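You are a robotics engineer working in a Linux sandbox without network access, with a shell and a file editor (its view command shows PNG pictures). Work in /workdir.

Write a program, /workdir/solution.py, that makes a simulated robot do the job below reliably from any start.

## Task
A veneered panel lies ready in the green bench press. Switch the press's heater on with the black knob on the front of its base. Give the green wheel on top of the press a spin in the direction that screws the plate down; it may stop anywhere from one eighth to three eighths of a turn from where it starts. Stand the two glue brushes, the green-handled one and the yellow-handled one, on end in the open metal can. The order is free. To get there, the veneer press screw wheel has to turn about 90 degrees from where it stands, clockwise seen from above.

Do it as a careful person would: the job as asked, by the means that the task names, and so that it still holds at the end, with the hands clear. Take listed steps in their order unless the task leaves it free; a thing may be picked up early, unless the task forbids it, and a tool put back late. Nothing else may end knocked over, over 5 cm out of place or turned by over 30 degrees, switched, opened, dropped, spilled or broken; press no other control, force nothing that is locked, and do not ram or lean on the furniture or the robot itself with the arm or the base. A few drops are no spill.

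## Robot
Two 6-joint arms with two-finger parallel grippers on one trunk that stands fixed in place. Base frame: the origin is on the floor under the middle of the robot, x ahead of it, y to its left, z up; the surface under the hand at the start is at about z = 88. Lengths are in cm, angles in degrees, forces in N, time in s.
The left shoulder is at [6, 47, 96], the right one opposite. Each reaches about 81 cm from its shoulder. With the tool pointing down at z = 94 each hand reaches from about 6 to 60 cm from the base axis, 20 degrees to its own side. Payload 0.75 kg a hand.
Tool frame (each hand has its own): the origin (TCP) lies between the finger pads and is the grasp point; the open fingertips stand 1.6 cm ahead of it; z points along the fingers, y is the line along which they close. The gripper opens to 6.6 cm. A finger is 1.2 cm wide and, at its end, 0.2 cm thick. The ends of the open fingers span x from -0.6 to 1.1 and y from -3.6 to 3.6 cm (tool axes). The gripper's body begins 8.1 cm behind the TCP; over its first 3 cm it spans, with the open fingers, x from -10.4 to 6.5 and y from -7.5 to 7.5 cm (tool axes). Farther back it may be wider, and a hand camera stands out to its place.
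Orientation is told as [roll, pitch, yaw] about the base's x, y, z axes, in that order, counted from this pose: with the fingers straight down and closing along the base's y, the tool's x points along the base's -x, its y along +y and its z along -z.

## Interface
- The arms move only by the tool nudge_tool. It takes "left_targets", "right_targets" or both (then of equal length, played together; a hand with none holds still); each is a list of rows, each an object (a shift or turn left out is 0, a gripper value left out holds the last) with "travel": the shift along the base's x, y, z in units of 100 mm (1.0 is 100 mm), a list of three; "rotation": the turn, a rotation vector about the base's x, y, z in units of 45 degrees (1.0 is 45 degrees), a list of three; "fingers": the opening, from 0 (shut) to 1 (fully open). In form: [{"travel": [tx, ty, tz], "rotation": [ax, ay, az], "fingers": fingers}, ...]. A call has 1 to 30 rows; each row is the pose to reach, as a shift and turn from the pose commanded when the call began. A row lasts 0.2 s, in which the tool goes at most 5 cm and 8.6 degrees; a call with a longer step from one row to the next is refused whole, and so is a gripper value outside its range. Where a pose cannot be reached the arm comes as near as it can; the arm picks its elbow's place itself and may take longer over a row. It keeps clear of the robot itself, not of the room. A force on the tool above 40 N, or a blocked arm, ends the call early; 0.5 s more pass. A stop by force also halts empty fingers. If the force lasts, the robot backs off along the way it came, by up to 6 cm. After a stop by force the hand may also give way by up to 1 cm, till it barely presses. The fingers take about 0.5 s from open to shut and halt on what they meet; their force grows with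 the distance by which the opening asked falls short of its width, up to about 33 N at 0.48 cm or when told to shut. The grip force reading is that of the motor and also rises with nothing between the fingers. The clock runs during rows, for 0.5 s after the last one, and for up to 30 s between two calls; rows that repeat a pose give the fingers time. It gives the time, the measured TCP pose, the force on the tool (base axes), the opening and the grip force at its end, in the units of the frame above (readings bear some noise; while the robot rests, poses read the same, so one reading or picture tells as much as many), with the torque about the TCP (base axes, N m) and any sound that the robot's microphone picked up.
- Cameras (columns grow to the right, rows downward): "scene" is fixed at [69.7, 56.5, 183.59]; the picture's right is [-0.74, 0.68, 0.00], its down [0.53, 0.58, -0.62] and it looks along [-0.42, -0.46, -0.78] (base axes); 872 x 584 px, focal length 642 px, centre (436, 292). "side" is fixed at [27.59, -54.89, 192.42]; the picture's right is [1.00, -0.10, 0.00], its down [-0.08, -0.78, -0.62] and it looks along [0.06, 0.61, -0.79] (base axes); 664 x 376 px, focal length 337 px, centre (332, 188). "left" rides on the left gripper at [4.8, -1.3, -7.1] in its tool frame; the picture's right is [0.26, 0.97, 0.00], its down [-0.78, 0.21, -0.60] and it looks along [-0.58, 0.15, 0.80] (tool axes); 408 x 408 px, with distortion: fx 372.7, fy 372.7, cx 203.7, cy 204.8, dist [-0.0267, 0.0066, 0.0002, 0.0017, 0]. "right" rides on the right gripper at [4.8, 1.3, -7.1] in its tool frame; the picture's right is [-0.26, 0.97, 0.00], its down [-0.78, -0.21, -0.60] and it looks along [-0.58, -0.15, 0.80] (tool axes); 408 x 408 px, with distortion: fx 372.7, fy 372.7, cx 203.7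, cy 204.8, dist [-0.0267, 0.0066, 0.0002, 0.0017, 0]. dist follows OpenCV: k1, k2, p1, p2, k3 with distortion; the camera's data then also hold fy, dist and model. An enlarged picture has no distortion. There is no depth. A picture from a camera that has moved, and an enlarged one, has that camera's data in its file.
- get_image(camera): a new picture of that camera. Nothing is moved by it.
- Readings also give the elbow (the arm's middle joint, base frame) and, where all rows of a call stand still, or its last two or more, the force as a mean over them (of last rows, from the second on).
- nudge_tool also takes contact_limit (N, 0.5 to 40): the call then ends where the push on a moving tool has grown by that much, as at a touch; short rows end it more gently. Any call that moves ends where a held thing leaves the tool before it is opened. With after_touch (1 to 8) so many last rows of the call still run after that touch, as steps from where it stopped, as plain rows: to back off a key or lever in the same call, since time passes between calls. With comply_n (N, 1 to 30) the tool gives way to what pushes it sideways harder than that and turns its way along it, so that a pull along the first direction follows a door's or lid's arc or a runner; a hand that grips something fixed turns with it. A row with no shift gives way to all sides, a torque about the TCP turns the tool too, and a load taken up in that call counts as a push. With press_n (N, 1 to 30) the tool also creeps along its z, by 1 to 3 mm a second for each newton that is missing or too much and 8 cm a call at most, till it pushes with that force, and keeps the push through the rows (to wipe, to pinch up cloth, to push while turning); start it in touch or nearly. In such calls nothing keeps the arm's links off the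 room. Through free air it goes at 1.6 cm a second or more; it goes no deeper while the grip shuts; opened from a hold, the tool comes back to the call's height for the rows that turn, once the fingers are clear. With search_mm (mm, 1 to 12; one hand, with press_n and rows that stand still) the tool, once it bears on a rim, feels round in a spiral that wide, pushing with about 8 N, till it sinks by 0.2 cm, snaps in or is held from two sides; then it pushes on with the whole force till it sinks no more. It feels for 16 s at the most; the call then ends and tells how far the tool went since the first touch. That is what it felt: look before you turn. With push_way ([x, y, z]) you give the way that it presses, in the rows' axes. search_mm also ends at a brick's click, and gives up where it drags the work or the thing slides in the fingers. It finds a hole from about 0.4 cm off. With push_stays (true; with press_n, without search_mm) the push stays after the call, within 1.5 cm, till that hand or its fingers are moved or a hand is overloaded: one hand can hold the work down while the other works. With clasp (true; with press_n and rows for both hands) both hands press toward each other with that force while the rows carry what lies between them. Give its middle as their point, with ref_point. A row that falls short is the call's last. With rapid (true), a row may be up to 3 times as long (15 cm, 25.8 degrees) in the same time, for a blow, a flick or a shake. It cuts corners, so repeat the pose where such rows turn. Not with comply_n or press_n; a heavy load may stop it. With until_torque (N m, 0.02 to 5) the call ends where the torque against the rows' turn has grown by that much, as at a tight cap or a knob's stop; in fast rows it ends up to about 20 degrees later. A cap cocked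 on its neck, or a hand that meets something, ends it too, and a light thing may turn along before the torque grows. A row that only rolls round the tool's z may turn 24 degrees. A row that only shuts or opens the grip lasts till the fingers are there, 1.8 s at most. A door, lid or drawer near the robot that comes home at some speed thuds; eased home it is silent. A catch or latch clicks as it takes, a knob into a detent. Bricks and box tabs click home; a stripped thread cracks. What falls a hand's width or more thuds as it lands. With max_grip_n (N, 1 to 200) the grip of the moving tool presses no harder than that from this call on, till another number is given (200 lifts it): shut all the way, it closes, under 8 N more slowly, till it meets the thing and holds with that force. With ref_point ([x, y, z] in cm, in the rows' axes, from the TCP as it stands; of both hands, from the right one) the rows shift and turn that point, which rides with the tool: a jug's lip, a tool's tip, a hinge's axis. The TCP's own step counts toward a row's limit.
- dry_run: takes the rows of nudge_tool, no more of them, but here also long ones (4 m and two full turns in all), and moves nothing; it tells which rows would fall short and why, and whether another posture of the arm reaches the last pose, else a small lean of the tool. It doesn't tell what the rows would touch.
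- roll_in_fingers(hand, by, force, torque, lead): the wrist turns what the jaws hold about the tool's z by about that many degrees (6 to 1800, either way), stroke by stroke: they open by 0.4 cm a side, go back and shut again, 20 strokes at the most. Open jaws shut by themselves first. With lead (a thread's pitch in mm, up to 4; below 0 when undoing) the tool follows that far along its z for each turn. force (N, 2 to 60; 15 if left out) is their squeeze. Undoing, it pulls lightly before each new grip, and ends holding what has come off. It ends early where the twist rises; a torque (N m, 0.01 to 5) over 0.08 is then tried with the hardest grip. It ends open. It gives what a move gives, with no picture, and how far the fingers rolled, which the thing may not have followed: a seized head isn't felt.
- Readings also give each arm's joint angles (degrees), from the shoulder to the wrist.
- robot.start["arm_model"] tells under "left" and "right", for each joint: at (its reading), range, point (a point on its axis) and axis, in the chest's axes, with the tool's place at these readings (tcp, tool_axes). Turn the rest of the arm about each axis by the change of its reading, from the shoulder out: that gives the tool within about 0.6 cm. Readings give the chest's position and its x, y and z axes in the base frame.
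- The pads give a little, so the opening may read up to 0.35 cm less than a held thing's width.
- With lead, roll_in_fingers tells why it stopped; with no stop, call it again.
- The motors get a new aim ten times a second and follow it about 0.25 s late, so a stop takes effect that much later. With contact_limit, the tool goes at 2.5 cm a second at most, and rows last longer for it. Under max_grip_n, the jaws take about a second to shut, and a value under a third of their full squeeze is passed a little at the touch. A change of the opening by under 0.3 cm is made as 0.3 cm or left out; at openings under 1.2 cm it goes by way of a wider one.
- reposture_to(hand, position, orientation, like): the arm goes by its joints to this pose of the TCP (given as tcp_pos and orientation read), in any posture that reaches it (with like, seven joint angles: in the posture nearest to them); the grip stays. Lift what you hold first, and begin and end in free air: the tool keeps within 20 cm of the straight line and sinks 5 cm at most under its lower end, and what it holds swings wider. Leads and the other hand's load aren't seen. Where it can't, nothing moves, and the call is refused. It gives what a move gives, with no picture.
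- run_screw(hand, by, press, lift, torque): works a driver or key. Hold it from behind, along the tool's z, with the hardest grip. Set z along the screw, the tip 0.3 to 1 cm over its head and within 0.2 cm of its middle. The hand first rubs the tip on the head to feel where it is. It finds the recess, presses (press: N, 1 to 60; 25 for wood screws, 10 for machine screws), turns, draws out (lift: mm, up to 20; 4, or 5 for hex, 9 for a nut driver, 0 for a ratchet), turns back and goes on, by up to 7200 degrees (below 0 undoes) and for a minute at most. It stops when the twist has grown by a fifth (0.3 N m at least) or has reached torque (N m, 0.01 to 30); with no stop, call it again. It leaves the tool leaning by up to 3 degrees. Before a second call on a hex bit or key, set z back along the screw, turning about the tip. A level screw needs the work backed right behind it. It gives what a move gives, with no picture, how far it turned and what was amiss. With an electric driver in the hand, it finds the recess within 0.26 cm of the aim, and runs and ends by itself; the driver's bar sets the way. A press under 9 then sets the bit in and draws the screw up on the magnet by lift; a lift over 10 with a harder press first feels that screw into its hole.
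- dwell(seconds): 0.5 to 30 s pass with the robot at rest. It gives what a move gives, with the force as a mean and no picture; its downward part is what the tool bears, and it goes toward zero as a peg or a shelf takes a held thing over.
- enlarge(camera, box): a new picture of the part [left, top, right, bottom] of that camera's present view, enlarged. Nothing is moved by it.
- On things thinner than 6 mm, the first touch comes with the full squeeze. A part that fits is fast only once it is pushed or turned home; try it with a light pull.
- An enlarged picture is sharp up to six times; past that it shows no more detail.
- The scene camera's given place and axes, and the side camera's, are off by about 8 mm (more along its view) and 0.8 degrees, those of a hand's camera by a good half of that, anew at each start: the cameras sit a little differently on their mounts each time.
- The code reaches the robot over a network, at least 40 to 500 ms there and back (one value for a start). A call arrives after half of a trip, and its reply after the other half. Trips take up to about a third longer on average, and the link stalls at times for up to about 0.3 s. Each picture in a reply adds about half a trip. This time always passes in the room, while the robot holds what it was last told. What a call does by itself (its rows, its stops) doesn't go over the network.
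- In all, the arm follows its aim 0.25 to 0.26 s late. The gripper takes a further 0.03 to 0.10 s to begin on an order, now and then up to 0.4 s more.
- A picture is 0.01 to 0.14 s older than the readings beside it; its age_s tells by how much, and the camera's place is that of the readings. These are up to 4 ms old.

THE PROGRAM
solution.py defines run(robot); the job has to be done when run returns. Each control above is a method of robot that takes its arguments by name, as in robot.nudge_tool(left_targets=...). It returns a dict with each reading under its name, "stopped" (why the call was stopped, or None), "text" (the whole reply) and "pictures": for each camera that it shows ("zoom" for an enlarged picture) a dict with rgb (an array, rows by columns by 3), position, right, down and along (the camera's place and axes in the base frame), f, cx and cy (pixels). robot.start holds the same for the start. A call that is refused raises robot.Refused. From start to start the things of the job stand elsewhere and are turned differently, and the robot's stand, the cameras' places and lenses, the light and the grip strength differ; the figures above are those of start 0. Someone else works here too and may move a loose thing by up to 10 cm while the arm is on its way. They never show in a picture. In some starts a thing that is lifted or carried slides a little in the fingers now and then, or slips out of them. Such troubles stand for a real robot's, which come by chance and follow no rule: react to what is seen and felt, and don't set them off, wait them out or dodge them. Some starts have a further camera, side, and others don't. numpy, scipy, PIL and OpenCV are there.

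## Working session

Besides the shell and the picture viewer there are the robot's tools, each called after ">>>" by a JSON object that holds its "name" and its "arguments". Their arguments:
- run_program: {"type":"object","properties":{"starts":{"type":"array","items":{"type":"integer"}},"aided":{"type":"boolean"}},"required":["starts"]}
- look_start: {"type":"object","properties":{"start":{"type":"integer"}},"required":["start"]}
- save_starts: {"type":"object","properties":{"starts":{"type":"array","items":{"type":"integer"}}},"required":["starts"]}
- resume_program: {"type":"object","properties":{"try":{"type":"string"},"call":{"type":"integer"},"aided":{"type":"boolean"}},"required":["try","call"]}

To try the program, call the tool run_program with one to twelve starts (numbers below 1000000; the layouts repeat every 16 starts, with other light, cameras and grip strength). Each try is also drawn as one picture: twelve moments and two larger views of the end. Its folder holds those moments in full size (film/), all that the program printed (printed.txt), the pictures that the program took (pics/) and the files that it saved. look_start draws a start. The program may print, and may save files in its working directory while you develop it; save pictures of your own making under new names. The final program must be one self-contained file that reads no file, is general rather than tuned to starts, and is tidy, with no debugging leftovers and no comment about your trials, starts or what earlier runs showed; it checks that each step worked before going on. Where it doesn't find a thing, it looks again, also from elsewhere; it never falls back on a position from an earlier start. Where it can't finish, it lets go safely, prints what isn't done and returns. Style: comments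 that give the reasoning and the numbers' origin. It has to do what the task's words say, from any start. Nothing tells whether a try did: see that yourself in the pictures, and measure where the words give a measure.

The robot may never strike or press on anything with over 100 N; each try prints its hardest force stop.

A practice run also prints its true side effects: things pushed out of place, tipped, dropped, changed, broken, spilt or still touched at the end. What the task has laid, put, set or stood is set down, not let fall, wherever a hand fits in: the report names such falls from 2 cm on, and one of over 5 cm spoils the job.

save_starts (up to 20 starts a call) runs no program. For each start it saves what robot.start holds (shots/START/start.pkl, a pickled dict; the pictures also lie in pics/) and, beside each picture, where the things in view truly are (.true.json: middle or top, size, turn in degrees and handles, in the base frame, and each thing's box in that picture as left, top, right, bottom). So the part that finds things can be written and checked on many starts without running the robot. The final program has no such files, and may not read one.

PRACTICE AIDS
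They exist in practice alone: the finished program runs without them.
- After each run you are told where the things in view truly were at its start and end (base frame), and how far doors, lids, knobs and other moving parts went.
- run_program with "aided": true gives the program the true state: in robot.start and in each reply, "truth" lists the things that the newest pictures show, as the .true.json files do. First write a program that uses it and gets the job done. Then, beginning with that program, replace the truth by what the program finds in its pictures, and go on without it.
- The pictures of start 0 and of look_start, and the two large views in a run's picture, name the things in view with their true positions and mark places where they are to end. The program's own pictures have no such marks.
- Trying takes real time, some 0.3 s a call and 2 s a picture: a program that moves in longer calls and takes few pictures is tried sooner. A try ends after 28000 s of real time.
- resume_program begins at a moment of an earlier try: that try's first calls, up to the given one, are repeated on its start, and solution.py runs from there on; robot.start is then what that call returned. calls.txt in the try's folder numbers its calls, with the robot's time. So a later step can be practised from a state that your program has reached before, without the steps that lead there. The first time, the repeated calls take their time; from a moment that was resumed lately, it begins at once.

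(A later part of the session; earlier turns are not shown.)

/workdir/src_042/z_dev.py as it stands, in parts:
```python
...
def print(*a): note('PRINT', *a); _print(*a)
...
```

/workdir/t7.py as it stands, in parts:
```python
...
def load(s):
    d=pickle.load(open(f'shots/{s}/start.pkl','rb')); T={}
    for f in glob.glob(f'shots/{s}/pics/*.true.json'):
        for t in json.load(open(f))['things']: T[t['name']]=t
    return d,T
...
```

```bash
cd /workdir && cat src/e_brush*
```

```text
# ------------------------------------------------------------------ planning a brush's move

# A brush is gripped `length` from the end that will be its foot: sign is +1 where that is the
# bristles. The fingers tilt toward the foot, so that they point a little down, not up, once the
# brush is upright; they may also lean sideways, away from something near. The hand comes in
# along the brush, `slope` cm for each cm down, so that the camera sees all of it.
Grip = namedtuple("Grip", "sign length tilt lean slope")
Placing = namedtuple("Placing", "cost azimuth look hover inside down brush")
GRASP_OPENING = 5.0
LOOK_HEIGHTS, LIFT = (15.0, 7.0, 2.5), 13.0


def grasp_pose(brush, grip, height=0.0):
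    """The pose that grips a lying brush, or the one that much higher on the way to it."""
    foot = grip.sign * unit(at_height(brush.way, 0))
    leaning = turn(foot * grip.lean)
    axes = leaning @ tool_axes(azimuth_of(foot), grip.tilt)
    point = brush.centre + grip.sign * brush.way * (BRUSH_LENGTH / 2 - grip.length)
    # Of leaning fingers the lower has to meet the brush first, or the upper would ride over it.
    point = point + 0.02 * grip.lean * np.cross(EZ, foot)
    back = grip.slope * max(0.0, height - LOOK_HEIGHTS[-1])
    return point - axes @ PAD + height * leaning[:, 2] - back * foot, axes


def foot_way(tilt):
    """Direction from the pads to the held brush's foot, in the tool frame."""
    return turn(EY * tilt) @ -EX


def held_points(grip):
    along = np.linspace(grip.length - BRUSH_LENGTH, grip.length, 10)[:, None, None]
    section = lattice((-0.6, 0.6), (-0.9, 0.9), (-0.4, 0.4))
    return (PAD + along * foot_way(grip.tilt) + section).reshape(-1, 3)


def raised(pose, points, z):
    """The pose, moved up as far as it takes to have some points of the tool frame above z."""
    return shifted(pose, max(0.0, z - carried(pose, points)[:, 2].min()) * EZ)


def can_look_pose(arm, can, azimuth, grip):
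    """A pose with the can in the upper corner of the picture, which a held brush leaves free."""
    sight = np.array([-0.4, 0.22 * arm.mirror, 1.0])
    tilt = 56 if grip.tilt < 45 else max(0, 100 - grip.tilt)  # near that of standing the brush
    pose = arm.aimed(can, overhand_axes(azimuth, tilt), sight, 33)
    return raised(pose, held_points(grip), CAN_TOP + 3)


def plan_placing(arm, room, grip, azimuths=None, shunned=()):
    """The easiest way to stand a brush that is held so, or None.

    The can is slippery: leaning by over 18 degrees, a brush slides until its foot is at the far
    wall, and nearly upright it slides along the rim. So the brush goes in near the middle and
    is then set against the rim, with its foot on the same side, where it leans by 12 degrees.
    """
    hull = hand_points(GRASP_OPENING)
    if azimuths is None:
        swings = np.array([-75, -60, -45, -32, -20, -10, 10, 20, 32, 45, 60, 75])
        azimuths = azimuth_of(room.can - arm.shoulder) + swings
    # Leaning sideways is best, since the opening finger then lowers the brush. Leaning far away
    # from the hand is the last choice, for fingers that would otherwise have to point upward.
    stands = ((90, 2.5, 0), (-90, 2.5, 0), (45, 2.5, 0.4), (-45, 2.5, 0.4), (0, 2.5, 0.8),
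              (135, 2.5, 1), (-135, 2.5, 1), (0, -1.0, 4))
    options = []
    for azimuth in azimuths:
        upright = overhand_axes(azimuth, 90 - grip.tilt)
        look = can_look_pose(arm, room.can, azimuth, grip)
        if (any(abs(azimuth - other) < 15 for other in shunned)
                or room.gap(carried(look, np.concatenate([hull, held_points(grip)]))) < 1.5):
            continue
        for side, foot_out, stand_cost in stands:
            outward = heading(azimuth + side)
            foot = at_height(room.can, CAN_FLOOR) + foot_out * outward
            up = unit(room.can + 4.7 * outward - foot)
            axes = turn(unit(np.cross(EZ, up)) * np.degrees(np.arccos(up[2]))) @ upright
            down = foot + grip.length * up - axes @ PAD, axes
            inside = shifted(down, 3.5 * EZ - 2.0 * outward * (foot_out > 0))
            hover = shifted(inside, (CAN_TOP - CAN_FLOOR + 1.3) * EZ)
            strain = arm.strain(look, hover, down)
            if strain == np.inf:
                continue
            low, middle, high = (carried(pose, hull) for pose in (down, inside, hover))
            gap = min(room.can_gap(low), low[:, 2].min() - BENCH - 4,
                      room.press_gap(np.concatenate([low, high])) - 2,
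                      arm.forearm_gap(room, look, down))
            if gap < 0.7:
                continue
            brush = Brush(foot + BRUSH_LENGTH / 2 * up, -grip.sign * up)
            swept = np.concatenate([brush_points(brush) + pose[0] - down[0]
                                    for pose in (down, inside, shifted(inside, 5 * EZ), hover)])
            hand_gap = room.standing_gap(np.concatenate([low, low - 6 * axes[:, 2], middle]))
            # Its top should stay out of the way to a brush that is still to be taken, and it should
            # not be carried toward the bench's edge, where it could fall to the floor.
            free = min((level_distance(foot + BRUSH_LENGTH * up, other.centre)
                        for other in room.lying.values()), default=np.inf)
            # The can has to be free to give way a little when the brush meets its rim.
            play = room.press_gap((room.can + CAN_RADIUS * outward - 8 * EZ)[None])
            cost = (strain + stand_cost + 1.5 * max(0, 2.5 - gap) + 2 * max(0, 3 - hand_gap)
                    + 1.5 * max(0, 2.5 - room.standing_gap(swept)) + 0.15 * max(0, 22 - free)
                    + 0.06 * max(0, room.can[0] - look[0][0]) + max(0, 3 - play))
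            options.append(Placing(cost, azimuth, look, hover, inside, down, brush))
    return min(options, key=lambda placing: placing.cost, default=None)


def grip_options(arm, room, brush):
    """All grips that the arm reaches and that keep the hand off the things nearby, with costs."""
    hull = hand_points(GRASP_OPENING)
    fingers = len(hull) - len(HAND_BODY)
    # At 14.5 cm the pads lie on the handle or on the ferrule, and stay 4 cm over the can's rim.
    lengths = ((1, 14.5, 0), (-1, 14.5, 0), (1, 16.5, 0.8), (1, 12.5, 1.5), (-1, 12.3, 1.5))
    tilts = ((30, 0), (20, 0.3), (38, 0.6), (10, 0.8), (0, 1.5), (-10, 2.5))
    for sign, length, length_cost in lengths:
        for tilt, tilt_cost in tilts:
            full_slope = np.tan(np.radians(tilt + 7)) + 0.35
            for lean in (0, 10, -10, 20, -20, 28, -28):
                for share, slope_cost in ((1, 0), (0.5, 0.7), (0, 1.5)):
                    grip = Grip(sign, length, tilt, lean, share * full_slope)
                    way_in = [grasp_pose(brush, grip, height) for height in LOOK_HEIGHTS + (0,)]
                    way_in += [shifted(way_in[-1], height * EZ) for height in (7, LIFT)]
                    strain = arm.strain(*way_in)
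                    if strain == np.inf:
                        continue
                    arm_gap = arm.forearm_gap(room, *way_in) - 1
                    way_in += [grasp_pose(brush, grip, height) for height in (11, 4.7)]
                    points = np.array([carried(pose, hull) for pose in way_in])
                    body_gap = points[:, fingers:, 2].min() - BENCH - 1.5
                    points = points.reshape(-1, 3)
                    gap = min(room.gap(points), room.press_gap(points) - 1.5, body_gap, arm_gap,
                              *(gap_to_brush(points, other) + 1.5 for other in room.lying.values()))
                    if gap > 0.3:
                        yield (strain + length_cost + tilt_cost + slope_cost + (lean / 12) ** 2
                               + 2 * max(0, 3 - gap)), grip


def plan_grip(arm, room, brush, failed):
    """The grip that is easiest for taking the brush and standing it together, or None."""
    def setback(grip):
        """One failure may be chance; after more, a different grip and view get their turn."""
        alike = sum(other.sign == grip.sign and abs(other.tilt - grip.tilt) < 15
                    and abs(other.lean - grip.lean) < 15 for other in failed)
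        return 2.5 * max(0, alike - 1)

    placings, best = {}, (np.inf, None)
    for cost, grip in sorted((cost + setback(grip), grip)
                             for cost, grip in grip_options(arm, room, brush)):
        if cost >= best[0]:
            break
        key = grip.length, grip.tilt
        if key not in placings:
            placings[key] = plan_placing(arm, room, grip)
        if placings[key] is not None and cost + placings[key].cost < best[0]:
            best = cost + placings[key].cost, grip
    return best[1]


# ------------------------------------------------------------------------------- the brushes

def survey_brush(arm, room, colour, guess):
    """Look at a place from above, and from other sides if need be, for that brush; or None."""
    for swing in (0, 0, 30, -30, 60, -60):
        guess = at_height(guess, BRUSH_Z)
        azimuth = azimuth_of(guess - arm.shoulder) + swing
        pose = arm.view_pose(guess, room, [tool_axes(azimuth, tilt) for tilt in range(0, 61, 10)])
        if pose is None:
            continue
        arm.travel(pose, room, FULLY_OPEN)
        whole = arm.look()
        # Taken from the same picture, the can and the other brush share this brush's error.
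        can = find_can(whole, room.can, 12)
        if can is not None:
            room.move_can(can)
        mouth = (room.can if can is None else can) + CAN_RADIUS * heading(np.arange(0, 360, 20.0))
        can_hull = np.concatenate([mouth, mouth - (CAN_TOP - BENCH) * EZ])
        whole.hide(can_hull)
        for other in set(HANDLE_HALF) - {colour} - set(room.standing):
            rough, score = spot_brush(whole, other, guess, 20)
            if score > 0.25:
                room.lying[other] = rough
        hints = []
        for picture in arm.with_close_ups(whole, guess, 12):
            picture.hide(can_hull)
            rough, score = spot_brush(picture, colour, guess, 20)
            if score < 0.2:
                continue
            hints.append(rough.centre)
            brush = fit_brush(picture, colour, rough)
            if brush is not None:
                brush, sureness = pointed_brush(picture, brush)
                if sureness > 0.6 and level_distance(brush.centre, guess) < 12:
                    return brush
        if not hints:
            return None
        guess = hints[0]
    return None


def places_to_look(arm, room, colour):
    """Where the brush was, then where the fixed cameras suggest, then the whole bench."""
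    if colour in room.lying:
        yield room.lying.pop(colour).centre
    arm.travel(arm.home, room, FULLY_OPEN)
    pictures = fixed_pictures(arm.robot)
    spot_can(pictures, room)
    hints = [spot_brush(picture, colour, np.array([48.0, -18.0, BRUSH_Z]), 32)
             for picture in pictures.values()]
    for rough, score in sorted(hints, key=lambda hint: -hint[1]):
        if score > 0.2:
            yield rough.centre
    for reach, azimuths in ((42, (35, 5, 65)), (60, (60, 35, 10))):
        for azimuth in azimuths:
            yield arm.shoulder + reach * heading(arm.mirror * azimuth)


def find_brush(arm, room, colour):
    for guess in places_to_look(arm, room, colour):
        brush = survey_brush(arm, room, colour, guess)
        if brush is not None:
            room.standing.pop(colour, None)
            return brush
    # It may have fallen into the can. Expected there, it is looked for from all sides.
    room.standing[colour] = Brush(at_height(room.can, CAN_FLOOR + BRUSH_LENGTH / 2), EZ)
    raise Trouble("it is not seen on the bench")


def holds(arm):
    return 0.6 < arm.opening < 2.4  # handles and ferrules are 1.4 to 1.8 cm wide


def see_again(arm, colour, brush, doubt):
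    """The brush as the hand sees it now, or None if it lies farther off than doubt explains."""
    middle = brush.centre - (BRUSH_LENGTH - HANDLE_LENGTH) / 2 * brush.way
    for picture in arm.with_close_ups(arm.look(), middle, HANDLE_LENGTH / 2 + doubt / 2):
        rough = brush
        if doubt > 4:  # too far for the outline alone to find its way
            rough = spot_brush(picture, colour, at_height(brush.centre, BRUSH_Z), 8)[0]
            rough = rough if rough.way @ brush.way > 0 else reversed_brush(rough)
        seen = fit_brush(picture, colour, rough)
        if seen is not None and seen.way @ brush.way > np.cos(np.radians(15)):
            # The camera looks along the brush, so it errs more that way than across.
            excused = 0.3 * ((seen.centre - brush.centre) @ brush.way) * brush.way
            if level_distance(seen.centre, brush.centre + excused) < doubt:
                return seen
    return None


def pick_brush(arm, room, colour, brush, grip):
    """Come down on the brush, looking at it all the way, and lift it. Returns the pose over it."""
    arm.travel(grasp_pose(brush, grip, LOOK_HEIGHTS[0]), room, FULLY_OPEN)
    for height, doubt in zip(LOOK_HEIGHTS + (0,), (7.0, 3.5, 2.5, 2.0)):
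        if height == 0:  # right over the grip, and the rest by touch
            place, axes = grasp_pose(brush, grip)
            arm.settle((at_height(place, max(arm.pose[0][2], place[2] + 2)), axes), 0.4)
            arm.feel_down(6.0)
        elif height < LOOK_HEIGHTS[0]:
            arm.go(grasp_pose(brush, grip, height), opening=GRASP_OPENING, step=2.0)
        seen = see_again(arm, colour, brush, doubt)
        if seen is None:
            arm.go(*[grasp_pose(brush, grip, above) for above in LOOK_HEIGHTS[::-1]
                     if above >= height], step=2.0)
            raise Trouble("it does not lie where it was seen")
        brush = seen
    # The lower of the wide open fingers touches first, so the hand sinks again as they narrow.
    # Pressed on the wood in full, the tips could stick there as they slide.
    arm.unload(3)
    arm.set_fingers(2.6)
    arm.feel_down(1.5)
    arm.unload(3)
    arm.set_fingers(0)
    # Straight up, so that a brush that slips falls back to where it lay.
    over = shifted(arm.pose, LIFT * EZ)
    if not holds(arm):
        arm.set_fingers(GRASP_OPENING)
        arm.go(over)
        raise Trouble("the fingers missed it")
    arm.load = held_points(grip)
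    arm.go(over, step=1.5)
    return over


def handle_silhouette(picture, pose, colour, grip):
    """Mask of the pixels that would show the handle of a brush that is held so."""
    def part(start, end, half_width):
        along = grip.length - BRUSH_LENGTH * (grip.sign > 0) + grip.sign * np.r_[start, end]
        box = lattice(along, (-half_width, half_width), (-HANDLE_HEIGHT / 2, HANDLE_HEIGHT / 2))
        return picture.silhouette(carried(pose, PAD - box @ turn(EY * grip.tilt).T))

    handle = part(0, HANDLE_LENGTH, HANDLE_HALF[colour])
    if grip.sign > 0:
        return handle
    return handle & ~part(HANDLE_LENGTH, BRUSH_LENGTH, 0.85)  # ferrule and bristles are in front


def look_past_brush(arm, colour, grip):
    """A picture with the held brush blanked, and the grip with the tilt that it has now.

    Between the pads the brush can slide, and swing until it hangs straight down. Its tilt is the
    one at which the handle's silhouette lies best on the handle's colour.
    """
    if not holds(arm):
        raise Trouble("it slipped out of the fingers")
    picture, pose = arm.snap(), arm.pose
    shows = picture.layers[colour] > HANDLE_LEVEL[colour]
    behind_finger = np.isnan(arm.without_fingers(picture).layers[colour])
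    votes = np.where(shows, 1.0, np.where(behind_finger, 0.0, -0.3))

    def score(tilt):
        held = (grip._replace(tilt=tilt, length=grip.length + slid) for slid in (-1, 0, 1.2, 2.5))
        return max(votes[handle_silhouette(picture, pose, colour, way)].sum() for way in held)

    # Of equal tilts the nearest wins, and a change has to explain clearly more pixels.
    best, tilt = max((score(tilt) - abs(tilt - grip.tilt), tilt) for tilt in range(-40, 125, 2))
    if best - score(grip.tilt) > 80 + 0.02 * best:
        grip = grip._replace(tilt=tilt)
    arm.load = held_points(grip)
    picture.hide(carried(pose, arm.load))
    return picture, grip


def lay_back(arm, room, colour, grip, over):
    """Put the held brush down where it was taken from.

    If it has swung down, its foot goes to that end's old place, or as near as the hand can come.
    The hand then sinks along an arc round the foot, and the brush swings back between the pads.
    """
    tilt = look_past_brush(arm, colour, grip)[1].tilt
    arc = [grip.length * over[1] @ (foot_way(tilt) - foot_way(between))
           for between in np.linspace(tilt, grip.tilt, 12)]
    for share in (1.0, 0.7, 0.4, 0.0):
        start = raised(shifted(over, -share * at_height(arc[-1], 0)), arm.load, BENCH + 9)
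        hull = carried(start, np.concatenate([hand_points(GRASP_OPENING), arm.load]))
        if arm.strain(start) < np.inf and min(room.gap(hull), room.gap(hull - 9 * EZ)) > 1.5:
            break
    arm.travel(start, room)
    arm.settle(start, 0.5)
    arm.feel_down(start[0][2] - BENCH)
    touch = arm.pose
    arm.follow([shifted(touch, by) for by in arc if touch[0][2] + by[2] > BENCH + 5], step=1.0)
    arm.feel_down(7.0)
    arm.unload(6)
    arm.set_fingers(3.0)
    arm.load = NOTHING
    arm.go(shifted(arm.pose, LIFT * EZ))


def grey_around(picture, place):
    """Whether the inside of the can shows around a place, rather than the bench.

    Red exceeds blue by up to 30 levels in the can, and by 60 or more on the wood.
    """
    wood = picture.read("wood", raster(place, EX, EY, 3.0, 0.25)).ravel()
    return seen_mean(np.sign(42 - wood), 0.03) > -0.2


def lower_into_can(arm, room, colour, grip, placing, sure):
    """Bring the brush's foot to the can's floor; False, and over the can again, if that fails.

    The can may have been moved since the look, so its inside has to show around the foot,
    unless two looks have made sure of its place.
    """
    hover = placing.hover
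    arm.travel(hover, room)
    arm.settle(hover, 2.0)
    picture, now = look_past_brush(arm, colour, grip)
    swung = abs(now.tilt - grip.tilt) > 11  # that moves the foot by half the can's radius
    if swung or not (sure or grey_around(picture, room.can)):
        return False
    # By touch, until the foot is 2 cm or more under the rim.
    on_rim = arm.feel_down(arm.pose[0][2] - hover[0][2] + 6.8)
    if not on_rim and arm.follow([placing.inside], step=1.0):
        picture, _ = look_past_brush(arm, colour, grip)
        if sure or grey_around(picture, at_height(room.can, CAN_FLOOR + 3.5)):
            beside = shifted(placing.down, 3.0 * EZ)
            arm.follow([beside], step=0.5)
            arm.settle(beside, 0.6)
            if arm.feel_down(8.0) and holds(arm):
                return True
    arm.go((at_height(arm.pose[0], hover[0][2]), hover[1]), step=1.5)
    return False


def let_go(arm, up):
    """Lower the brush onto the rim with the opening finger, then draw back from it."""
    arm.unload(6)  # or the hand would sag onto the rim once it no longer bears on the brush
    place, axes = arm.pose
    for opening in (2.2, 3.2, 4.4, 5.5, FULLY_OPEN):
        arm.set_fingers(opening)
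    arm.load = NOTHING
    place = place + 1.2 * axes[:, 1] * (axes[:, 1] @ unit(at_height(up, 0)))
    arm.follow([(place, axes), (place - 2.5 * axes[:, 2], axes)], step=0.5)
    arm.follow([(place - 7 * axes[:, 2] + rise * EZ, axes) for rise in (0, 9)], step=2.0)


def stand_brush(arm, room, colour, grip):
    """Carry the held brush to the can, look at both, and stand it in there."""
    _, grip = look_past_brush(arm, colour, grip)
    clear = raised(arm.pose, arm.load, BENCH + 9)  # it may have swung down as it was lifted
    if clear[0][2] > arm.pose[0][2] + 1:
        arm.go(clear, step=1.5)
    blind, looks = [], 0
    for _ in range(7):
        placing = plan_placing(arm, room, grip, shunned=blind) or plan_placing(arm, room, grip)
        if placing is None:
            raise Trouble("the can is out of reach")
        arm.travel(placing.look, room)
        planned = grip
        picture, grip = look_past_brush(arm, colour, grip)
        can = find_can(picture, room.can, 12)
        if can is None:
            blind.append(placing.azimuth)
            spot_can(fixed_pictures(arm.robot), room)
            looks = 0
            continue
        moved = level_distance(can, room.can)
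        room.move_can(can)
        # Only a look from a posture that suits the can's place and the brush's tilt is exact.
        if moved > 4 or abs(grip.tilt - planned.tilt) > 12:
            looks = 0
            continue
        looks = looks + 1 if moved < 1.5 else 1
        placing = plan_placing(arm, room, grip, [placing.azimuth])
        if placing is not None and lower_into_can(arm, room, colour, grip, placing, looks > 1):
            let_go(arm, -grip.sign * placing.brush.way)
            room.standing[colour] = placing.brush
            return
    raise Trouble("it cannot be brought into the can")


def see_into_can(arm, room):
    """Note which brushes stand in the can; look from other sides while one is missed there."""
    room.seen_standing = set()
    overhand, underhand = (overhand_axes, (40, 50, 60, 70)), (tool_axes, (0, 10, 20))
    for swing, (axes, tilts) in ((20, overhand), (0, underhand), (50, overhand), (-30, underhand)):
        azimuth = azimuth_of(room.can - arm.shoulder) + swing
        pose = arm.view_pose(room.can, room, [axes(azimuth, tilt) for tilt in tilts])
        if pose is None:
            continue
        arm.travel(pose, room, FULLY_OPEN)
        picture = arm.look()
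        can = find_can(picture, room.can, 12)
        if can is None:
            spot_can(fixed_pictures(arm.robot), room)
            continue
        room.move_can(can)
        for colour in set(HANDLE_HALF) - room.seen_standing:
            brush = find_standing(picture, colour, can)
            if brush is not None:
                room.standing[colour] = Brush(brush.centre + room.can - can, brush.way)
                room.seen_standing.add(colour)
                room.lying.pop(colour, None)
        if room.seen_standing == set(room.standing):
            return


def move_brush(arm, room, colour):
    """Stand one brush in the can, unless it has been seen standing there."""
    if colour in room.standing and colour not in room.seen_standing:
        see_into_can(arm, room)
    if colour in room.seen_standing:
        return
    brush = find_brush(arm, room, colour)
    grip = plan_grip(arm, room, brush, room.failed_grips[colour])
    if grip is None:
        room.lying[colour] = brush
        raise Trouble("no grip reaches it")
    over = None
    try:
        over = pick_brush(arm, room, colour, brush, grip)
        stand_brush(arm, room, colour, grip)
    except Trouble:
        room.lying[colour] = brush
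        room.failed_grips[colour].append(grip)
        if len(arm.load):
            arm.set_fingers(0)
            if holds(arm):
                lay_back(arm, room, colour, grip, over or shifted(arm.pose, 2 * EZ))
            else:  # it fell under the hand: onto the bench, or into the can
                room.lying[colour] = Brush(at_height(arm.pose[0], BRUSH_Z), brush.way)
                arm.withdraw()
                see_into_can(arm, room)
        raise
    see_into_can(arm, room)
    if colour not in room.seen_standing:
        raise Trouble("it is not seen standing in the can")


# ------------------------------------------------------------------------------------ the job

def achieved(name, step, tries, arm, room):
    """Try a step until it works, drawing back after each trouble, and park the arm."""
    done = False
    for _ in range(tries):
        try:
            step(arm, room)
            done = True
            break
        except (Trouble, arm.robot.Refused) as trouble:
            print(f"Trouble in {name}: {trouble}")
            arm.withdraw()
    arm.park(room)
    return done


def run(robot):
    left, right, room = Arm(robot, "left"), Arm(robot, "right"), Room()
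    if not achieved("finding the press and the can", spot_things, 1, left, room):
        achieved("finding the press and the can", spot_things, 1, right, room)
    done = {}
    for name, step, tries in (("turning the wheel", turn_wheel, 5),
                              ("switching the heater on", switch_heater, 3)):
        done[name] = room.wheel is not None and achieved(name, step, tries, left, room)
    # The second round finds nothing to do, unless a brush was in the other's way or came out again.
    names = {colour: f"standing the {colour} brush in the can" for colour in HANDLE_HALF}
    for colour in list(names) * 2:
        if room.can is not None and colour not in room.seen_standing:
            achieved(names[colour], functools.partial(move_brush, colour=colour), 4, right, room)
    done.update({name: colour in room.seen_standing for colour, name in names.items()})
    undone = [name for name in done if not done[name]]
    print("Not done: " + ", ".join(undone) if undone else "The whole job is done.")
```

```bash
cd /workdir && cat src/c_arm*
```

```text
# ------------------------------------------------------------------------------ what is where

def gap_to_cylinder(points, axis, radius, bottom, top):
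    out = np.hypot(points[:, 0] - axis[0], points[:, 1] - axis[1]) - radius
    over = np.maximum(points[:, 2] - top, bottom - points[:, 2])
    return (np.hypot(np.maximum(out, 0), np.maximum(over, 0))
            + np.minimum(np.maximum(out, over), 0)).min()


def gap_to_box(points, half_x, half_y, top):
    out = np.c_[abs(points[:, :2]) - [half_x, half_y], points[:, 2] - top]
    return (np.linalg.norm(np.maximum(out, 0), axis=1) + np.minimum(out.max(1), 0)).min()


def gap_to_brush(points, brush):
    along = np.clip((points - brush.centre) @ brush.way, -BRUSH_LENGTH / 2, BRUSH_LENGTH / 2)
    return np.linalg.norm(points - brush.centre - along[:, None] * brush.way, axis=1).min() - 0.9


class Room:
    """The latest known places of the things, and how far points are from them."""

    def __init__(self):
        self.wheel = None
        self.crank_start = None  # azimuth of the wheel's handle before it is turned
        self.can = None
        self.lying = {}
        self.standing = {}
        self.seen_standing = set()
        self.failed_grips = {colour: [] for colour in HANDLE_HALF}

    def move_can(self, place):
        """Note a new place of the can; what stands in it goes along."""
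        place = at_height(place, CAN_TOP)
        self.standing = {colour: Brush(brush.centre + place - self.can, brush.way)
                         for colour, brush in self.standing.items()}
        self.can = place

    def press_gap(self, points):
        if self.wheel is None:
            return np.inf
        local = points - at_height(self.wheel, 0)
        # Base, platen, frame, and the wheel with its handle.
        return min(gap_to_box(local, 15, 19, 96), gap_to_box(local, 13, 15, 105),
                   gap_to_box(local, 3.5, 20.5, 121),
                   gap_to_cylinder(points, self.wheel, 11.2, 120.5, 129))

    def can_gap(self, points):
        if self.can is None:
            return np.inf
        return gap_to_cylinder(points, self.can, CAN_RADIUS, 0, CAN_TOP)

    def standing_gap(self, points):
        return min((gap_to_brush(points, brush) for brush in self.standing.values()),
                   default=np.inf)

    def gap(self, points):
        return min(self.press_gap(points), self.can_gap(points), self.standing_gap(points))


# -------------------------------------------------------------------------------------- arms

# From robot.start["arm_model"]: lengths of upper arm, forearm and hand, the angle by which the
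# upper arm leads its joint's reading, and the ranges of the six joints.
UPPER_ARM, FOREARM, HAND, LEAD = 30.59, 30.0, 20.0, 11.27
JOINT_LOW = np.array([-175, -104, 2, -175, -105, -175.0])
JOINT_HIGH = np.array([175, 70, 178, 175, 126, 175.0])
ROW_SHIFT, ROW_TURN, CALL_ROWS = 3.5, 7.5, 30  # a row may take 5 cm and 8.6 degrees
NOTHING = np.zeros((0, 3))


class Arm:
    """Kinematics, moves and the camera of one arm."""

    def __init__(self, robot, side):
        self.robot, self.side = robot, side
        self.mirror = 1 if side == "right" else -1
        self.shoulder = np.array([6.0, -47.0 * self.mirror, 96.0])
        self.reply = robot.start
        self.home = self.pose
        self.load = NOTHING  # points of what the fingers hold, in the tool frame
        self.finger_views = [(Picture(robot.start["pictures"][side]), self.pose)]
        self.camera_shift = camera_shift(self.finger_views)

    @property
    def pose(self):
        roll, pitch, yaw = self.reply[self.side + "_orientation"]
        axes = turn(EZ * yaw) @ turn(EY * pitch) @ turn(EX * roll) @ tool_axes(0, 0)
        return np.array(self.reply[self.side + "_tcp_pos"], float), axes

    @property
    def joints(self):
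        return np.array(self.reply[self.side + "_joint angles"], float)[[0, 1, 3, 4, 5, 6]]

    @property
    def opening(self):
        return self.reply[self.side + "_grip_width"]

    def pose_at(self, q):
        upper, fore = np.radians([q[1] + LEAD, q[1] + q[2]])
        swing = turn(EZ * q[0] * self.mirror)
        axes = (swing @ turn(EY * (q[1] + q[2])) @ turn(EZ * q[3] * self.mirror)
                @ turn(EY * q[4]) @ turn(EZ * q[5] * self.mirror))
        wrist = swing @ [UPPER_ARM * np.sin(upper) + FOREARM * np.sin(fore), 0,
                         UPPER_ARM * np.cos(upper) + FOREARM * np.cos(fore)]
        return self.shoulder + wrist + HAND * axes[:, 2], axes

    def forearm(self, q):
        """Points on the underside and the flanks of the forearm, which is about 8 cm thick."""
        upper, fore = np.radians([q[1] + LEAD, q[1] + q[2]])
        axis = (UPPER_ARM * np.array([np.sin(upper), 0, np.cos(upper)])
                + np.linspace(0, FOREARM, 9)[:, None, None] * [np.sin(fore), 0, np.cos(fore)])
        points = axis + 4 * np.array([EY, -EY, [np.cos(fore), 0, -np.sin(fore)]])
        return self.shoulder + points.reshape(-1, 3) @ turn(EZ * q[0] * self.mirror).T

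    def forearm_gap(self, room, *poses):
        return room.gap(np.concatenate([self.forearm(self.joints_for(pose)) for pose in poses]))

    def joints_for(self, pose):
        """Joint angles with the elbow up and the wrist bent as at the start, or None."""
        wrist = pose[0] - HAND * pose[1][:, 2] - self.shoulder
        span = np.linalg.norm(wrist)
        if not 5 < span < UPPER_ARM + FOREARM:
            return None
        swing = azimuth_of(wrist)
        upper = np.degrees(
            np.arctan2(np.hypot(wrist[0], wrist[1]), wrist[2])
            - np.arccos((UPPER_ARM ** 2 + span ** 2 - FOREARM ** 2) / (2 * UPPER_ARM * span)))
        bend = np.degrees(
            np.arccos((span ** 2 - UPPER_ARM ** 2 - FOREARM ** 2) / (2 * UPPER_ARM * FOREARM)))
        rest = (turn(EZ * swing) @ turn(EY * (upper + bend))).T @ pose[1]
        q = np.array([swing * self.mirror, upper - LEAD, bend + LEAD,
                      self.mirror * azimuth_of(rest[:, 2]),
                      np.degrees(np.arccos(np.clip(rest[2, 2], -1, 1))),
                      self.mirror * azimuth_of([-rest[2, 0], rest[2, 1]])])
        return q if min((q - JOINT_LOW).min(), (JOINT_HIGH - q).min()) > 5 else None

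    def strain(self, *poses):
        """How awkward a run of poses is: 0 is easy, infinite is out of reach.

        A stretched elbow turns the joints' friction into large force readings, and a straight
        wrist has to spin round for small moves.
        """
        qs = [self.joints_for(pose) for pose in poses]
        if any(q is None or q[2] < 33 or q[4] < 10 for q in qs):
            return np.inf
        leap = abs(np.diff(qs, axis=0)).max(initial=0)
        if leap > 90:
            return np.inf
        return leap / 60 + max(max(0, 55 - q[2]) / 10 + max(0, 30 - q[4]) / 10
                               + max(0, q[4] - 112) / 10 + max(0, abs(q[3]) - 140) / 15
                               + max(0, abs(q[5]) - 155) / 10 for q in qs)

    def follow(self, poses, opening=None, rest=0, step=ROW_SHIFT, **options):
        """Go through poses; False if the robot stopped on the way.

        Rows count from the last command, and are given here from the measured pose. So what the
        soft joints fell short by is added to the command.
        """
        path = [self.pose]
        for place, axes in poses:
            last_place, last_axes = path[-1]
            shift, swing = place - last_place, turn_between(last_axes, axes)
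            count = int(max(np.linalg.norm(shift) / step, np.linalg.norm(swing) / ROW_TURN)) + 1
            path += [(last_place + shift * k / count, turn(swing * k / count) @ last_axes)
                     for k in range(1, count + 1)]
        path += [path[-1]] * rest
        for first in range(0, len(path) - 1, CALL_ROWS):
            base_place, base_axes = path[first]
            rows = [{"travel": ((place - base_place) / 10).tolist(),
                     "rotation": (turn_between(base_axes, axes) / 45).tolist()}
                    for place, axes in path[first + 1:first + 1 + CALL_ROWS]]
            if opening is not None:
                rows[0]["fingers"] = min(1.0, opening / FULLY_OPEN)
            self.reply = self.robot.nudge_tool(**{self.side + "_targets": rows}, **options)
            if self.reply["stopped"]:
                return False
        return True

    def go(self, *poses, **options):
        """A move through free air, where a stop means trouble, and so does falling far short."""
        if not self.follow(poses, **options):
            raise Trouble(self.reply["stopped"])
        if np.linalg.norm(self.pose[0] - poses[-1][0]) > 5:  # the soft joints explain up to 4 cm
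            raise Trouble("the arm did not get there")

    def settle(self, pose, within):
        for _ in range(3):
            if np.linalg.norm(self.pose[0] - pose[0]) > within:
                self.go(pose, step=1.0, rest=1)

    def set_fingers(self, opening, **options):
        """A stop on force halts empty fingers part way, which would pass for a grip: ask again."""
        for _ in range(3):
            if self.follow([self.pose], opening, rest=2, **options):
                return

    def travel(self, pose, room, opening=None):
        """A long move, even in the joints, and bowed out where that would pass too near things."""
        start, end = self.joints, self.joints_for(pose)
        if end is None:
            raise Trouble("out of reach")
        hull = np.concatenate([hand_points(FULLY_OPEN), self.load])

        def joint_path(bow, count):
            t = np.linspace(0, 1, count)[:, None]
            return start + t * (end - start) + 4 * t * (1 - t) * bow

        def gap(q):
            if min((q - JOINT_LOW).min(), (JOINT_HIGH - q).min(), q[2] - 25, q[4] - 5) < 0:
                return -np.inf
            points = carried(self.pose_at(q), hull)
            over_clutter = points[:, 2].min() - BENCH - 8
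            return min(room.gap(np.concatenate([points, self.forearm(q)])), over_clutter)

        wanted = min(4.0, gap(start), gap(end)) - 0.5
        bows = np.random.default_rng(0).normal(size=(150, 6)) * [15, 15, 15, 25, 15, 25]
        best = (-np.inf, np.zeros(6))
        for bow in bows * np.linspace(0, 1.2, len(bows))[:, None]:
            least = min(gap(q) for q in joint_path(bow, 25)[1:-1])
            best = max(best, (least, bow), key=RATING)
            if least >= wanted:
                break
        poses = [self.pose]
        for between in map(self.pose_at, joint_path(best[1], 300)):
            if (np.linalg.norm(between[0] - poses[-1][0]) > 0.85 * ROW_SHIFT
                    or np.linalg.norm(turn_between(poses[-1][1], between[1])) > 0.85 * ROW_TURN):
                poses.append(between)
        self.go(*poses[1:], pose, opening=opening)

    def snap(self):
        """A picture of the hand's camera, with that camera's true place."""
        data = self.robot.get_image(camera=self.side)["pictures"][self.side]
        if len(self.finger_views) < 3 and self.opening > FULLY_OPEN - 0.1:
            self.finger_views.append((Picture(data), self.pose))
            self.camera_shift = camera_shift(self.finger_views)
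        return Picture(data, self.pose[1] @ self.camera_shift)

    def without_fingers(self, picture):
        for side in (1, -1):
            picture.hide(carried(self.pose, finger_points(self.opening, side)))
        return picture

    def look(self):
        return self.without_fingers(self.snap())

    def with_close_ups(self, picture, place, reach):
        """The hand's present picture, and then, as they are asked for, enlarged ones of a place.

        Beside the black fingers a bright bench can wash out. An enlarged picture is exposed for
        its own part of the view.
        """
        yield picture
        pixels = picture.project(place + reach * heading(np.arange(0, 360, 15.0)))
        pixels = np.clip(pixels[~np.isnan(pixels[:, 0])], 0, picture.layers["bright"].shape[::-1])
        if len(pixels) and np.ptp(pixels, axis=0).min() > 40:
            box = np.r_[pixels.min(0), pixels.max(0)].astype(int).tolist()
            for _ in range(2):  # the exposure also varies from one picture to the next
                data = self.robot.enlarge(camera=self.side, box=box)["pictures"]["zoom"]
                yield self.without_fingers(Picture(data, self.pose[1] @ self.camera_shift))

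    def aimed(self, target, axes, sight, distance):
        """The pose with these axes whose camera sees a place along a line of the tool frame."""
        camera = np.array([4.8, 1.3 * self.mirror, -7.1])  # from the task
        return target - axes @ (camera + distance * unit(sight)), axes

    def view_pose(self, target, room, views):
        """The easiest free pose that shows a place between the open fingertips, or None.

        views are the tool's axes to choose from, the best first.
        """
        sight = np.array([-0.48, -0.14 * self.mirror, 0.87])
        options = []
        for rank, axes in enumerate(views):
            for nearer in (0.0, 4.0, 8.0):
                pose = self.aimed(target, axes, sight, 37 - nearer)
                strain, points = self.strain(pose), carried(pose, hand_points(FULLY_OPEN))
                if strain < np.inf and min(room.gap(points), self.forearm_gap(room, pose),
                                           points[:, 2].min() - BENCH - 8) > 4:
                    options.append((strain + 0.7 * rank + nearer / 4, pose))
        return min(options, key=RATING, default=(np.inf, None))[1]

    def withdraw(self):
        """Loosen the grip and leave whatever the hand is near, back along the fingers."""
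        self.load = NOTHING
        self.set_fingers(max(self.opening, 3.3), max_grip_n=200)
        place, axes = self.pose
        self.follow([(place - 8 * axes[:, 2] + 2 * EZ, axes)], step=1.5)

    def park(self, room):
        """Back to where the arm started; if the way is barred, it stays clear where it is."""
        try:
            if np.linalg.norm(self.pose[0] - self.home[0]) > 3:
                self.travel(self.home, room, FULLY_OPEN)
        except Trouble:
            self.withdraw()

    def unload(self, newtons):
        """Ease a downward push. The arm yields 1 mm a newton; its friction keeps it in place."""
        self.follow([shifted(self.pose, 0.1 * newtons * EZ)])

    def feel_down(self, depth):
        """Creep down until the hand bears on something; False if it finds nothing that deep.

        The joints' friction would set off a stop on force, whereas pressing leaves it out.
        """
        start = self.pose[0][2]
        while start - self.pose[0][2] < depth:
            before = self.pose[0][2]
            self.follow([self.pose], rest=7, press_n=6, push_way=[0, 0, -1])
            if before - self.pose[0][2] < 0.2:
                return True
        return False
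```

```bash
cd /workdir && cat t51.py t52.py; cat ed.py; cat x2.py
```

```text
exec(open('t36.py').read().split("if __name__=='__main__':\n  D=")[0])
from multiprocessing import Pool
def collect(run):
    sh=run_shift(run); F=sorted(glob.glob('runs/%s/pics/*_right.png'%run))[1:]; P=[pose_of(json.load(open(f[:-4]+'.json'))) for f in F]; out=[]
    for i in range(1,len(F)-1):
        a,b=P[i],P[i+1]
        if not (a[0][2]<92 and 9<b[0][2]-a[0][2]<14 and level_distance(a[0],b[0])<1.5 and np.linalg.norm(turn_between(a[1],b[1]))<6): continue
        p=Picture(ld(F[i]),a[1]@sh)
        for s in (1,-1): p.hide(carried(a,finger_points(5,s)))
        q=Picture(ld(F[i+1]),b[1]@sh); g=(q.layers['green']>HANDLE_LEVEL['green']).sum()
        colour='green' if g>150 and spot_brush(p,'green',at_height(a[0],BRUSH_Z),6)[1]>0.3 else 'yellow'
        p0=Picture(ld(F[i-1]),P[i-1][1]@sh)
        for s in (1,-1): p0.hide(carried(P[i-1],finger_points(5,s)))
        br=fit_brush(p0,colour,spot_brush(p0,colour,at_height(a[0],BRUSH_Z),8)[0])
        if br is None: continue
        br=fit_brush(p,colour,br)
        if br is None: continue
        sign=np.sign(-a[1][:,0]@br.way); L=9.75-sign*((carried(a,PAD)-br.centre)@br.way)
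        t=np.degrees(np.arcsin(a[1][:,2]@(sign*unit(at_height(br.way,0))))); t=min((30,20,38,10,0,-10),key=lambda k:abs(k-t))
        if not 11<L<19: continue
        for j in range(i+1,min(i+5,len(F))):
            if j>i+1 and P[j][0][2]>123.5 and j!=i+2: break
            out.append(dict(run=run,n=int(F[j][-13:-10]),k=j-i,f=F[j],pose=P[j],sh=sh,colour=colour,sign=sign,L=L,t=t))
    return out
TIL=np.arange(-10,125,2); SL=np.arange(-1.5,3.1,0.5)
def table(x):
    p=Picture(ld(x['f']),x['pose'][1]@x['sh']); c=x['colour']; shows=p.layers[c]>HANDLE_LEVEL[c]
    for s in (1,-1): p.hide(carried(x['pose'],finger_points(1.6,s)))
    votes=np.where(shows,1.0,np.where(np.isnan(p.layers[c]),0.0,-0.3))
    return dict(x,S=np.array([[votes[handle_silhouette(p,x['pose'],c,Grip(x['sign'],x['L']+s,t,0,0))].sum() for s in SL] for t in TIL]))
if __name__=='__main__':
  runs=[r[5:] for r in sorted(glob.glob('runs/04[0-4]_*')) if 'start' in r and not r.startswith('runs/041')]
  with Pool() as P:
    X=sum(P.map(collect,runs),[]); print(len(X)); X=P.map(table,X)
  pickle.dump(X,open('my/held2.pkl','wb'))
import pickle,numpy as np,itertools
X=pickle.load(open('my/held2.pkl','rb')); TIL=np.arange(-10,125,2); SL=np.arange(-1.5,3.1,0.5)
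for key,G in itertools.groupby(X,lambda x:(x['run'],x['L'])):
    G=list(G); x=G[0]; o=''; flag=False
    for x in G:
        s=x['S'][:,SL>=-0.5].max(1); p=s[TIL==x['t']][0]; s2=np.where(TIL>=x['t'],s-(TIL-x['t']),-1e9); i=s2.argmax(); gain=s2[i]-p
        a=x['S'].max(1); o+=' | %d: %d +%d/%d (free %d)'%(x['n'],TIL[i],gain,s2[i],TIL[a.argmax()]); flag|=gain>80+0.02*s2[i]
    if flag: print(key[0][:3],key[0][9:],x['colour'][0],int(x['sign']),'%.1f'%x['L'],x['t'],o)
def sub(path, old, new):
    s=open(path).read(); assert s.count(old)==1,(path,old[:60],s.count(old)); open(path,'w').write(s.replace(old,new))
def between(path, a, b, new):
    s=open(path).read(); i=s.index(a); j=s.index(b,i) if b else len(s); open(path,'w').write(s[:i]+new+s[j:])
H,V,A,J,B,Z=('src/%s.py'%n for n in ('a_head','b_vision','c_arm','d_job','e_brush','z_dev'))

class Again(Exception): pass
CUR = {}
def let_go(arm, up):
    if CUR['passes'] == 0: return _let_go(arm, up)
    CUR['passes'] -= 1
    colour = CUR['colour']; arm.unload(3); arm.set_fingers(0, max_grip_n=1.0)
    place, axes = arm.pose; pad = place + axes @ PAD
    for k in range(1, 8):
        a = axes @ turn(-EY * 8 * k); pose = (pad - a @ PAD, a)
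        if arm.strain(pose, shifted(pose, 14 * EZ)) == np.inf: break
        arm.go(pose)
    arm.set_fingers(0, max_grip_n=200); arm.go(shifted(arm.pose, 14 * EZ))
    print('pried by', 8 * k, 'now', look_past_brush(arm, colour, CUR['grip'])[1].tilt)
    raise Again()
_stand = stand_brush
def stand_brush(arm, room, colour, grip):
    CUR.update(colour=colour, grip=grip, passes=PASSES.pop(colour, 0)); print(colour, grip)
    while True:
        try: return _stand(arm, room, colour, grip)
        except Again: pass
```

```bash
cd /workdir && python3 t52.py | cut -c1-220; python3 - <<'E'
import pickle,numpy as np
X=pickle.load(open('my/held2.pkl','rb')); print(len(X))
for c in ('green','yellow'):
  for s in (1,-1):
    for k in (1,2,3,4):
      b=sorted(int(x['S'].max()) for x in X if x['colour']==c and x['sign']==s and x['k']==k)
      if b: print(c,s,k,len(b),b[:6],b[len(b)//2])
E
```

```text
040 160 g -1 11.4 20  | 31: 24 +278/3607 (free 24) | 34: 24 +242/3422 (free 24) | 36: 24 +253/3651 (free 24) | 43: 24 +234/3745 (free 24)
040 160 y -1 14.0 30  | 153: 44 +409/51 (free 44) | 156: 34 +251/2423 (free 34) | 158: 34 +197/2323 (free 34) | 164: 34 +262/2273 (free 34)
040 163 y -1 14.3 30  | 256: 48 +627/312 (free 48) | 260: 34 +238/2952 (free 34) | 262: 34 +235/2939 (free 34) | 264: 34 +237/3048 (free 34)
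040 3 y -1 13.8 30  | 217: 44 +558/444 (free 46) | 220: 32 +13/3498 (free 32) | 222: 32 +12/3477 (free 32) | 225: 30 +0/3646 (free 30)
042 154 y -1 14.1 30  | 127: 50 +503/304 (free 50) | 131: 30 +0/3232 (free 30) | 133: 30 +0/3259 (free 30) | 136: 30 +0/3453 (free 30)
042 159 y -1 14.2 20  | 157: 36 +398/599 (free 36) | 161: 22 +69/4946 (free 22) | 163: 22 +69/4872 (free 22) | 165: 22 +60/5130 (free 22)
043 176 g -1 14.3 20  | 77: 24 +259/4283 (free 24) | 80: 24 +321/4228 (free 24) | 82: 24 +247/4487 (free 24) | 88: 24 +339/4573 (free 24)
043 176 y -1 14.4 20  | 131: 30 +393/1941 (free 30) | 134: 20 +0/5231 (free 18) | 136: 20 +0/5457 (free 18) | 143: 20 +0/5169 (free 20)
043 178 g -1 14.7 10  | 77: 16 +611/5714 (free 16) | 81: 16 +610/5234 (free 16) | 83: 16 +658/5426 (free 16) | 91: 16 +645/5606 (free 16)
043 179 y -1 14.0 20  | 134: 30 +461/1615 (free 30) | 136: 22 +95/5300 (free 22) | 139: 22 +77/5409 (free 22) | 146: 22 +105/5217 (free 22)
043 182 g -1 14.3 30  | 76: 30 +0/2937 (free 30) | 79: 34 +179/2311 (free 34) | 81: 34 +168/2471 (free 34) | 87: 34 +165/2452 (free 34)
044 186 y -1 14.2 20  | 131: 38 +402/661 (free 38) | 134: 20 +0/4768 (free 20) | 136: 20 +0/4757 (free 20) | 139: 20 +0/4868 (free 20)
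044 189 g 1 17.2 30  | 90: 32 +15/8881 (free 32) | 93: 30 +0/9371 (free 26) | 95: 30 +0/8996 (free 26) | 104: 36 +199/5436 (free 36)
044 190 g -1 15.0 30  | 76: 30 +0/2374 (free 30) | 79: 42 +746/905 (free 42) | 81: 38 +592/1518 (free 38) | 86: 40 +751/1573 (free 40)
044 191 g 1 16.1 20  | 102: 22 +174/14020 (free 22) | 105: 28 +939/13545 (free 28) | 107: 28 +939/13610 (free 28) | 113: 26 +585/12244 (free 26)
044 191 y -1 14.1 20  | 241: 46 +1218/973 (free 38) | 244: 28 +536/3515 (free 26) | 246: 28 +535/3474 (free 26) | 248: 28 +474/3727 (free 26)
044 192 g -1 15.1 30  | 80: 32 +93/2797 (free 32) | 82: 34 +125/2514 (free 34) | 85: 32 +116/2689 (free 32) | 91: 32 +148/2794 (free 32)
044 192 y -1 14.3 30  | 136: 40 +357/961 (free 40) | 138: 30 +0/4089 (free 28) | 141: 30 +0/4231 (free 28) | 146: 30 +0/4322 (free 30)
044 195 g -1 14.6 30  | 90: 30 +0/3165 (free 30) | 93: 32 +133/2698 (free 32) | 95: 32 +151/2862 (free 32) | 101: 32 +176/2933 (free 32)
044 195 y -1 14.1 20  | 142: 28 +349/2440 (free 28) | 145: 22 +2/5423 (free 22) | 147: 20 +0/5562 (free 20) | 154: 22 +23/5333 (free 22)
228
green 1 1 13 [8883, 11008, 12521, 13834, 14022, 15105] 15228
green 1 2 13 [9547, 12671, 13298, 13553, 14275, 14630] 14796
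green 1 3 13 [9170, 12674, 12865, 13618, 13932, 14015] 14531
green 1 4 13 [5442, 12250, 12831, 12842, 13972, 14593] 14647
green -1 1 19 [2374, 2721, 2725, 2754, 2759, 2799] 3531
green -1 2 19 [917, 2315, 2350, 2518, 2688, 2688] 3423
green -1 3 19 [1526, 2475, 2691, 2711, 2760, 2826] 3655
green -1 4 19 [1583, 2456, 2755, 2778, 2796, 2837] 3749
yellow 1 1 13 [9861, 11837, 13024, 13223, 14070, 14198] 14497
yellow 1 2 13 [13682, 16512, 17332, 17352, 17768, 18293] 18662
yellow 1 3 13 [13884, 16401, 17160, 17220, 17556, 17682] 17820
yellow 1 4 13 [14004, 16373, 17111, 17241, 17659, 17747] 18137
yellow -1 1 12 [65, 324, 330, 460, 615, 679] 971
yellow -1 2 12 [2427, 3063, 3232, 3500, 4197, 4485] 4500
yellow -1 3 12 [2327, 3048, 3259, 3479, 4374, 4459] 4510
yellow -1 4 12 [2277, 3187, 3453, 3646, 4408, 4457] 4637
```

```bash
cd /workdir && python3 - <<'E'
import pickle,numpy as np,collections
X=pickle.load(open('my/held2.pkl','rb')); TIL=np.arange(-10,125,2); SL=np.arange(-1.5,3.1,0.5)
for lo,hi in ((-1.5,3),(-1,3),(-0.5,3),(-1,2.5),(-0.5,2)):
  for thr in ((80,0.02),(150,0.04),(200,0.06)):
    dev=collections.Counter(); big=[]
    for x in X:
        if x['k']==1: continue
        s=x['S'][:,(SL>=lo)&(SL<=hi)].max(1); p=s[TIL==x['t']][0]; s2=s-abs(TIL-x['t']); i=s2.argmax()
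        d=TIL[i]-x['t'] if s2[i]-p>thr[0]+thr[1]*s2[i] else 0
        dev[int(d)]+=1
        if abs(d)>=8: big.append((x['run'][9:],x['n'],int(d)))
    print(lo,hi,thr,sorted(dev.items()),big)
E
```

```text
-1.5 3 (80, 0.02) [(-8, 3), (-6, 2), (-4, 4), (0, 131), (2, 3), (4, 15), (6, 8), (8, 3), (10, 1), (12, 1)] [('186', 77, -8), ('186', 79, -8), ('186', 87, -8), ('190', 79, 12), ('190', 81, 8), ('190', 86, 10), ('191', 105, 8), ('191', 107, 8)]
-1.5 3 (150, 0.04) [(-6, 2), (-4, 4), (0, 150), (4, 4), (6, 6), (8, 3), (10, 1), (12, 1)] [('190', 79, 12), ('190', 81, 8), ('190', 86, 10), ('191', 105, 8), ('191', 107, 8)]
-1.5 3 (200, 0.06) [(-6, 2), (-4, 4), (0, 158), (6, 4), (8, 1), (10, 1), (12, 1)] [('190', 79, 12), ('190', 81, 8), ('190', 86, 10)]
-1 3 (80, 0.02) [(-8, 3), (-6, 2), (-4, 4), (0, 131), (2, 3), (4, 15), (6, 8), (8, 3), (10, 1), (12, 1)] [('186', 77, -8), ('186', 79, -8), ('186', 87, -8), ('190', 79, 12), ('190', 81, 8), ('190', 86, 10), ('191', 105, 8), ('191', 107, 8)]
-1 3 (150, 0.04) [(-6, 2), (-4, 4), (0, 150), (4, 4), (6, 6), (8, 3), (10, 1), (12, 1)] [('190', 79, 12), ('190', 81, 8), ('190', 86, 10), ('191', 105, 8), ('191', 107, 8)]
-1 3 (200, 0.06) [(-6, 2), (-4, 4), (0, 158), (6, 4), (8, 1), (10, 1), (12, 1)] [('190', 79, 12), ('190', 81, 8), ('190', 86, 10)]
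-0.5 3 (80, 0.02) [(-8, 3), (-6, 2), (-4, 4), (0, 131), (2, 3), (4, 15), (6, 5), (8, 6), (10, 1), (12, 1)] [('186', 77, -8), ('186', 79, -8), ('186', 87, -8), ('190', 79, 12), ('190', 81, 8), ('190', 86, 10), ('191', 105, 8), ('191', 107, 8), ('191', 244, 8), ('191', 246, 8), ('191', 248, 8)]
-0.5 3 (150, 0.04) [(-6, 2), (-4, 4), (0, 150), (4, 4), (6, 3), (8, 6), (10, 1), (12, 1)] [('190', 79, 12), ('190', 81, 8), ('190', 86, 10), ('191', 105, 8), ('191', 107, 8), ('191', 244, 8), ('191', 246, 8), ('191', 248, 8)]
-0.5 3 (200, 0.06) [(-6, 2), (-4, 4), (0, 156), (6, 3), (8, 4), (10, 1), (12, 1)] [('190', 79, 12), ('190', 81, 8), ('190', 86, 10), ('191', 244, 8), ('191', 246, 8), ('191', 248, 8)]
-1 2.5 (80, 0.02) [(-8, 3), (-6, 2), (-4, 4), (0, 131), (2, 3), (4, 15), (6, 8), (8, 3), (10, 1), (12, 1)] [('186', 77, -8), ('186', 79, -8), ('186', 87, -8), ('190', 79, 12), ('190', 81, 8), ('190', 86, 10), ('191', 105, 8), ('191', 107, 8)]
-1 2.5 (150, 0.04) [(-6, 2), (-4, 4), (0, 150), (4, 4), (6, 6), (8, 3), (10, 1), (12, 1)] [('190', 79, 12), ('190', 81, 8), ('190', 86, 10), ('191', 105, 8), ('191', 107, 8)]
-1 2.5 (200, 0.06) [(-6, 2), (-4, 4), (0, 158), (6, 4), (8, 1), (10, 1), (12, 1)] [('190', 79, 12), ('190', 81, 8), ('190', 86, 10)]
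-0.5 2 (80, 0.02) [(-8, 3), (-6, 2), (-4, 4), (0, 132), (2, 3), (4, 14), (6, 5), (8, 6), (10, 1), (12, 1)] [('186', 77, -8), ('186', 79, -8), ('186', 87, -8), ('190', 79, 12), ('190', 81, 8), ('190', 86, 10), ('191', 105, 8), ('191', 107, 8), ('191', 244, 8), ('191', 246, 8), ('191', 248, 8)]
-0.5 2 (150, 0.04) [(-6, 2), (-4, 4), (0, 150), (4, 4), (6, 3), (8, 6), (10, 1), (12, 1)] [('190', 79, 12), ('190', 81, 8), ('190', 86, 10), ('191', 105, 8), ('191', 107, 8), ('191', 244, 8), ('191', 246, 8), ('191', 248, 8)]
-0.5 2 (200, 0.06) [(-6, 2), (-4, 4), (0, 156), (6, 3), (8, 4), (10, 1), (12, 1)] [('190', 79, 12), ('190', 81, 8), ('190', 86, 10), ('191', 244, 8), ('191', 246, 8), ('191', 248, 8)]
```

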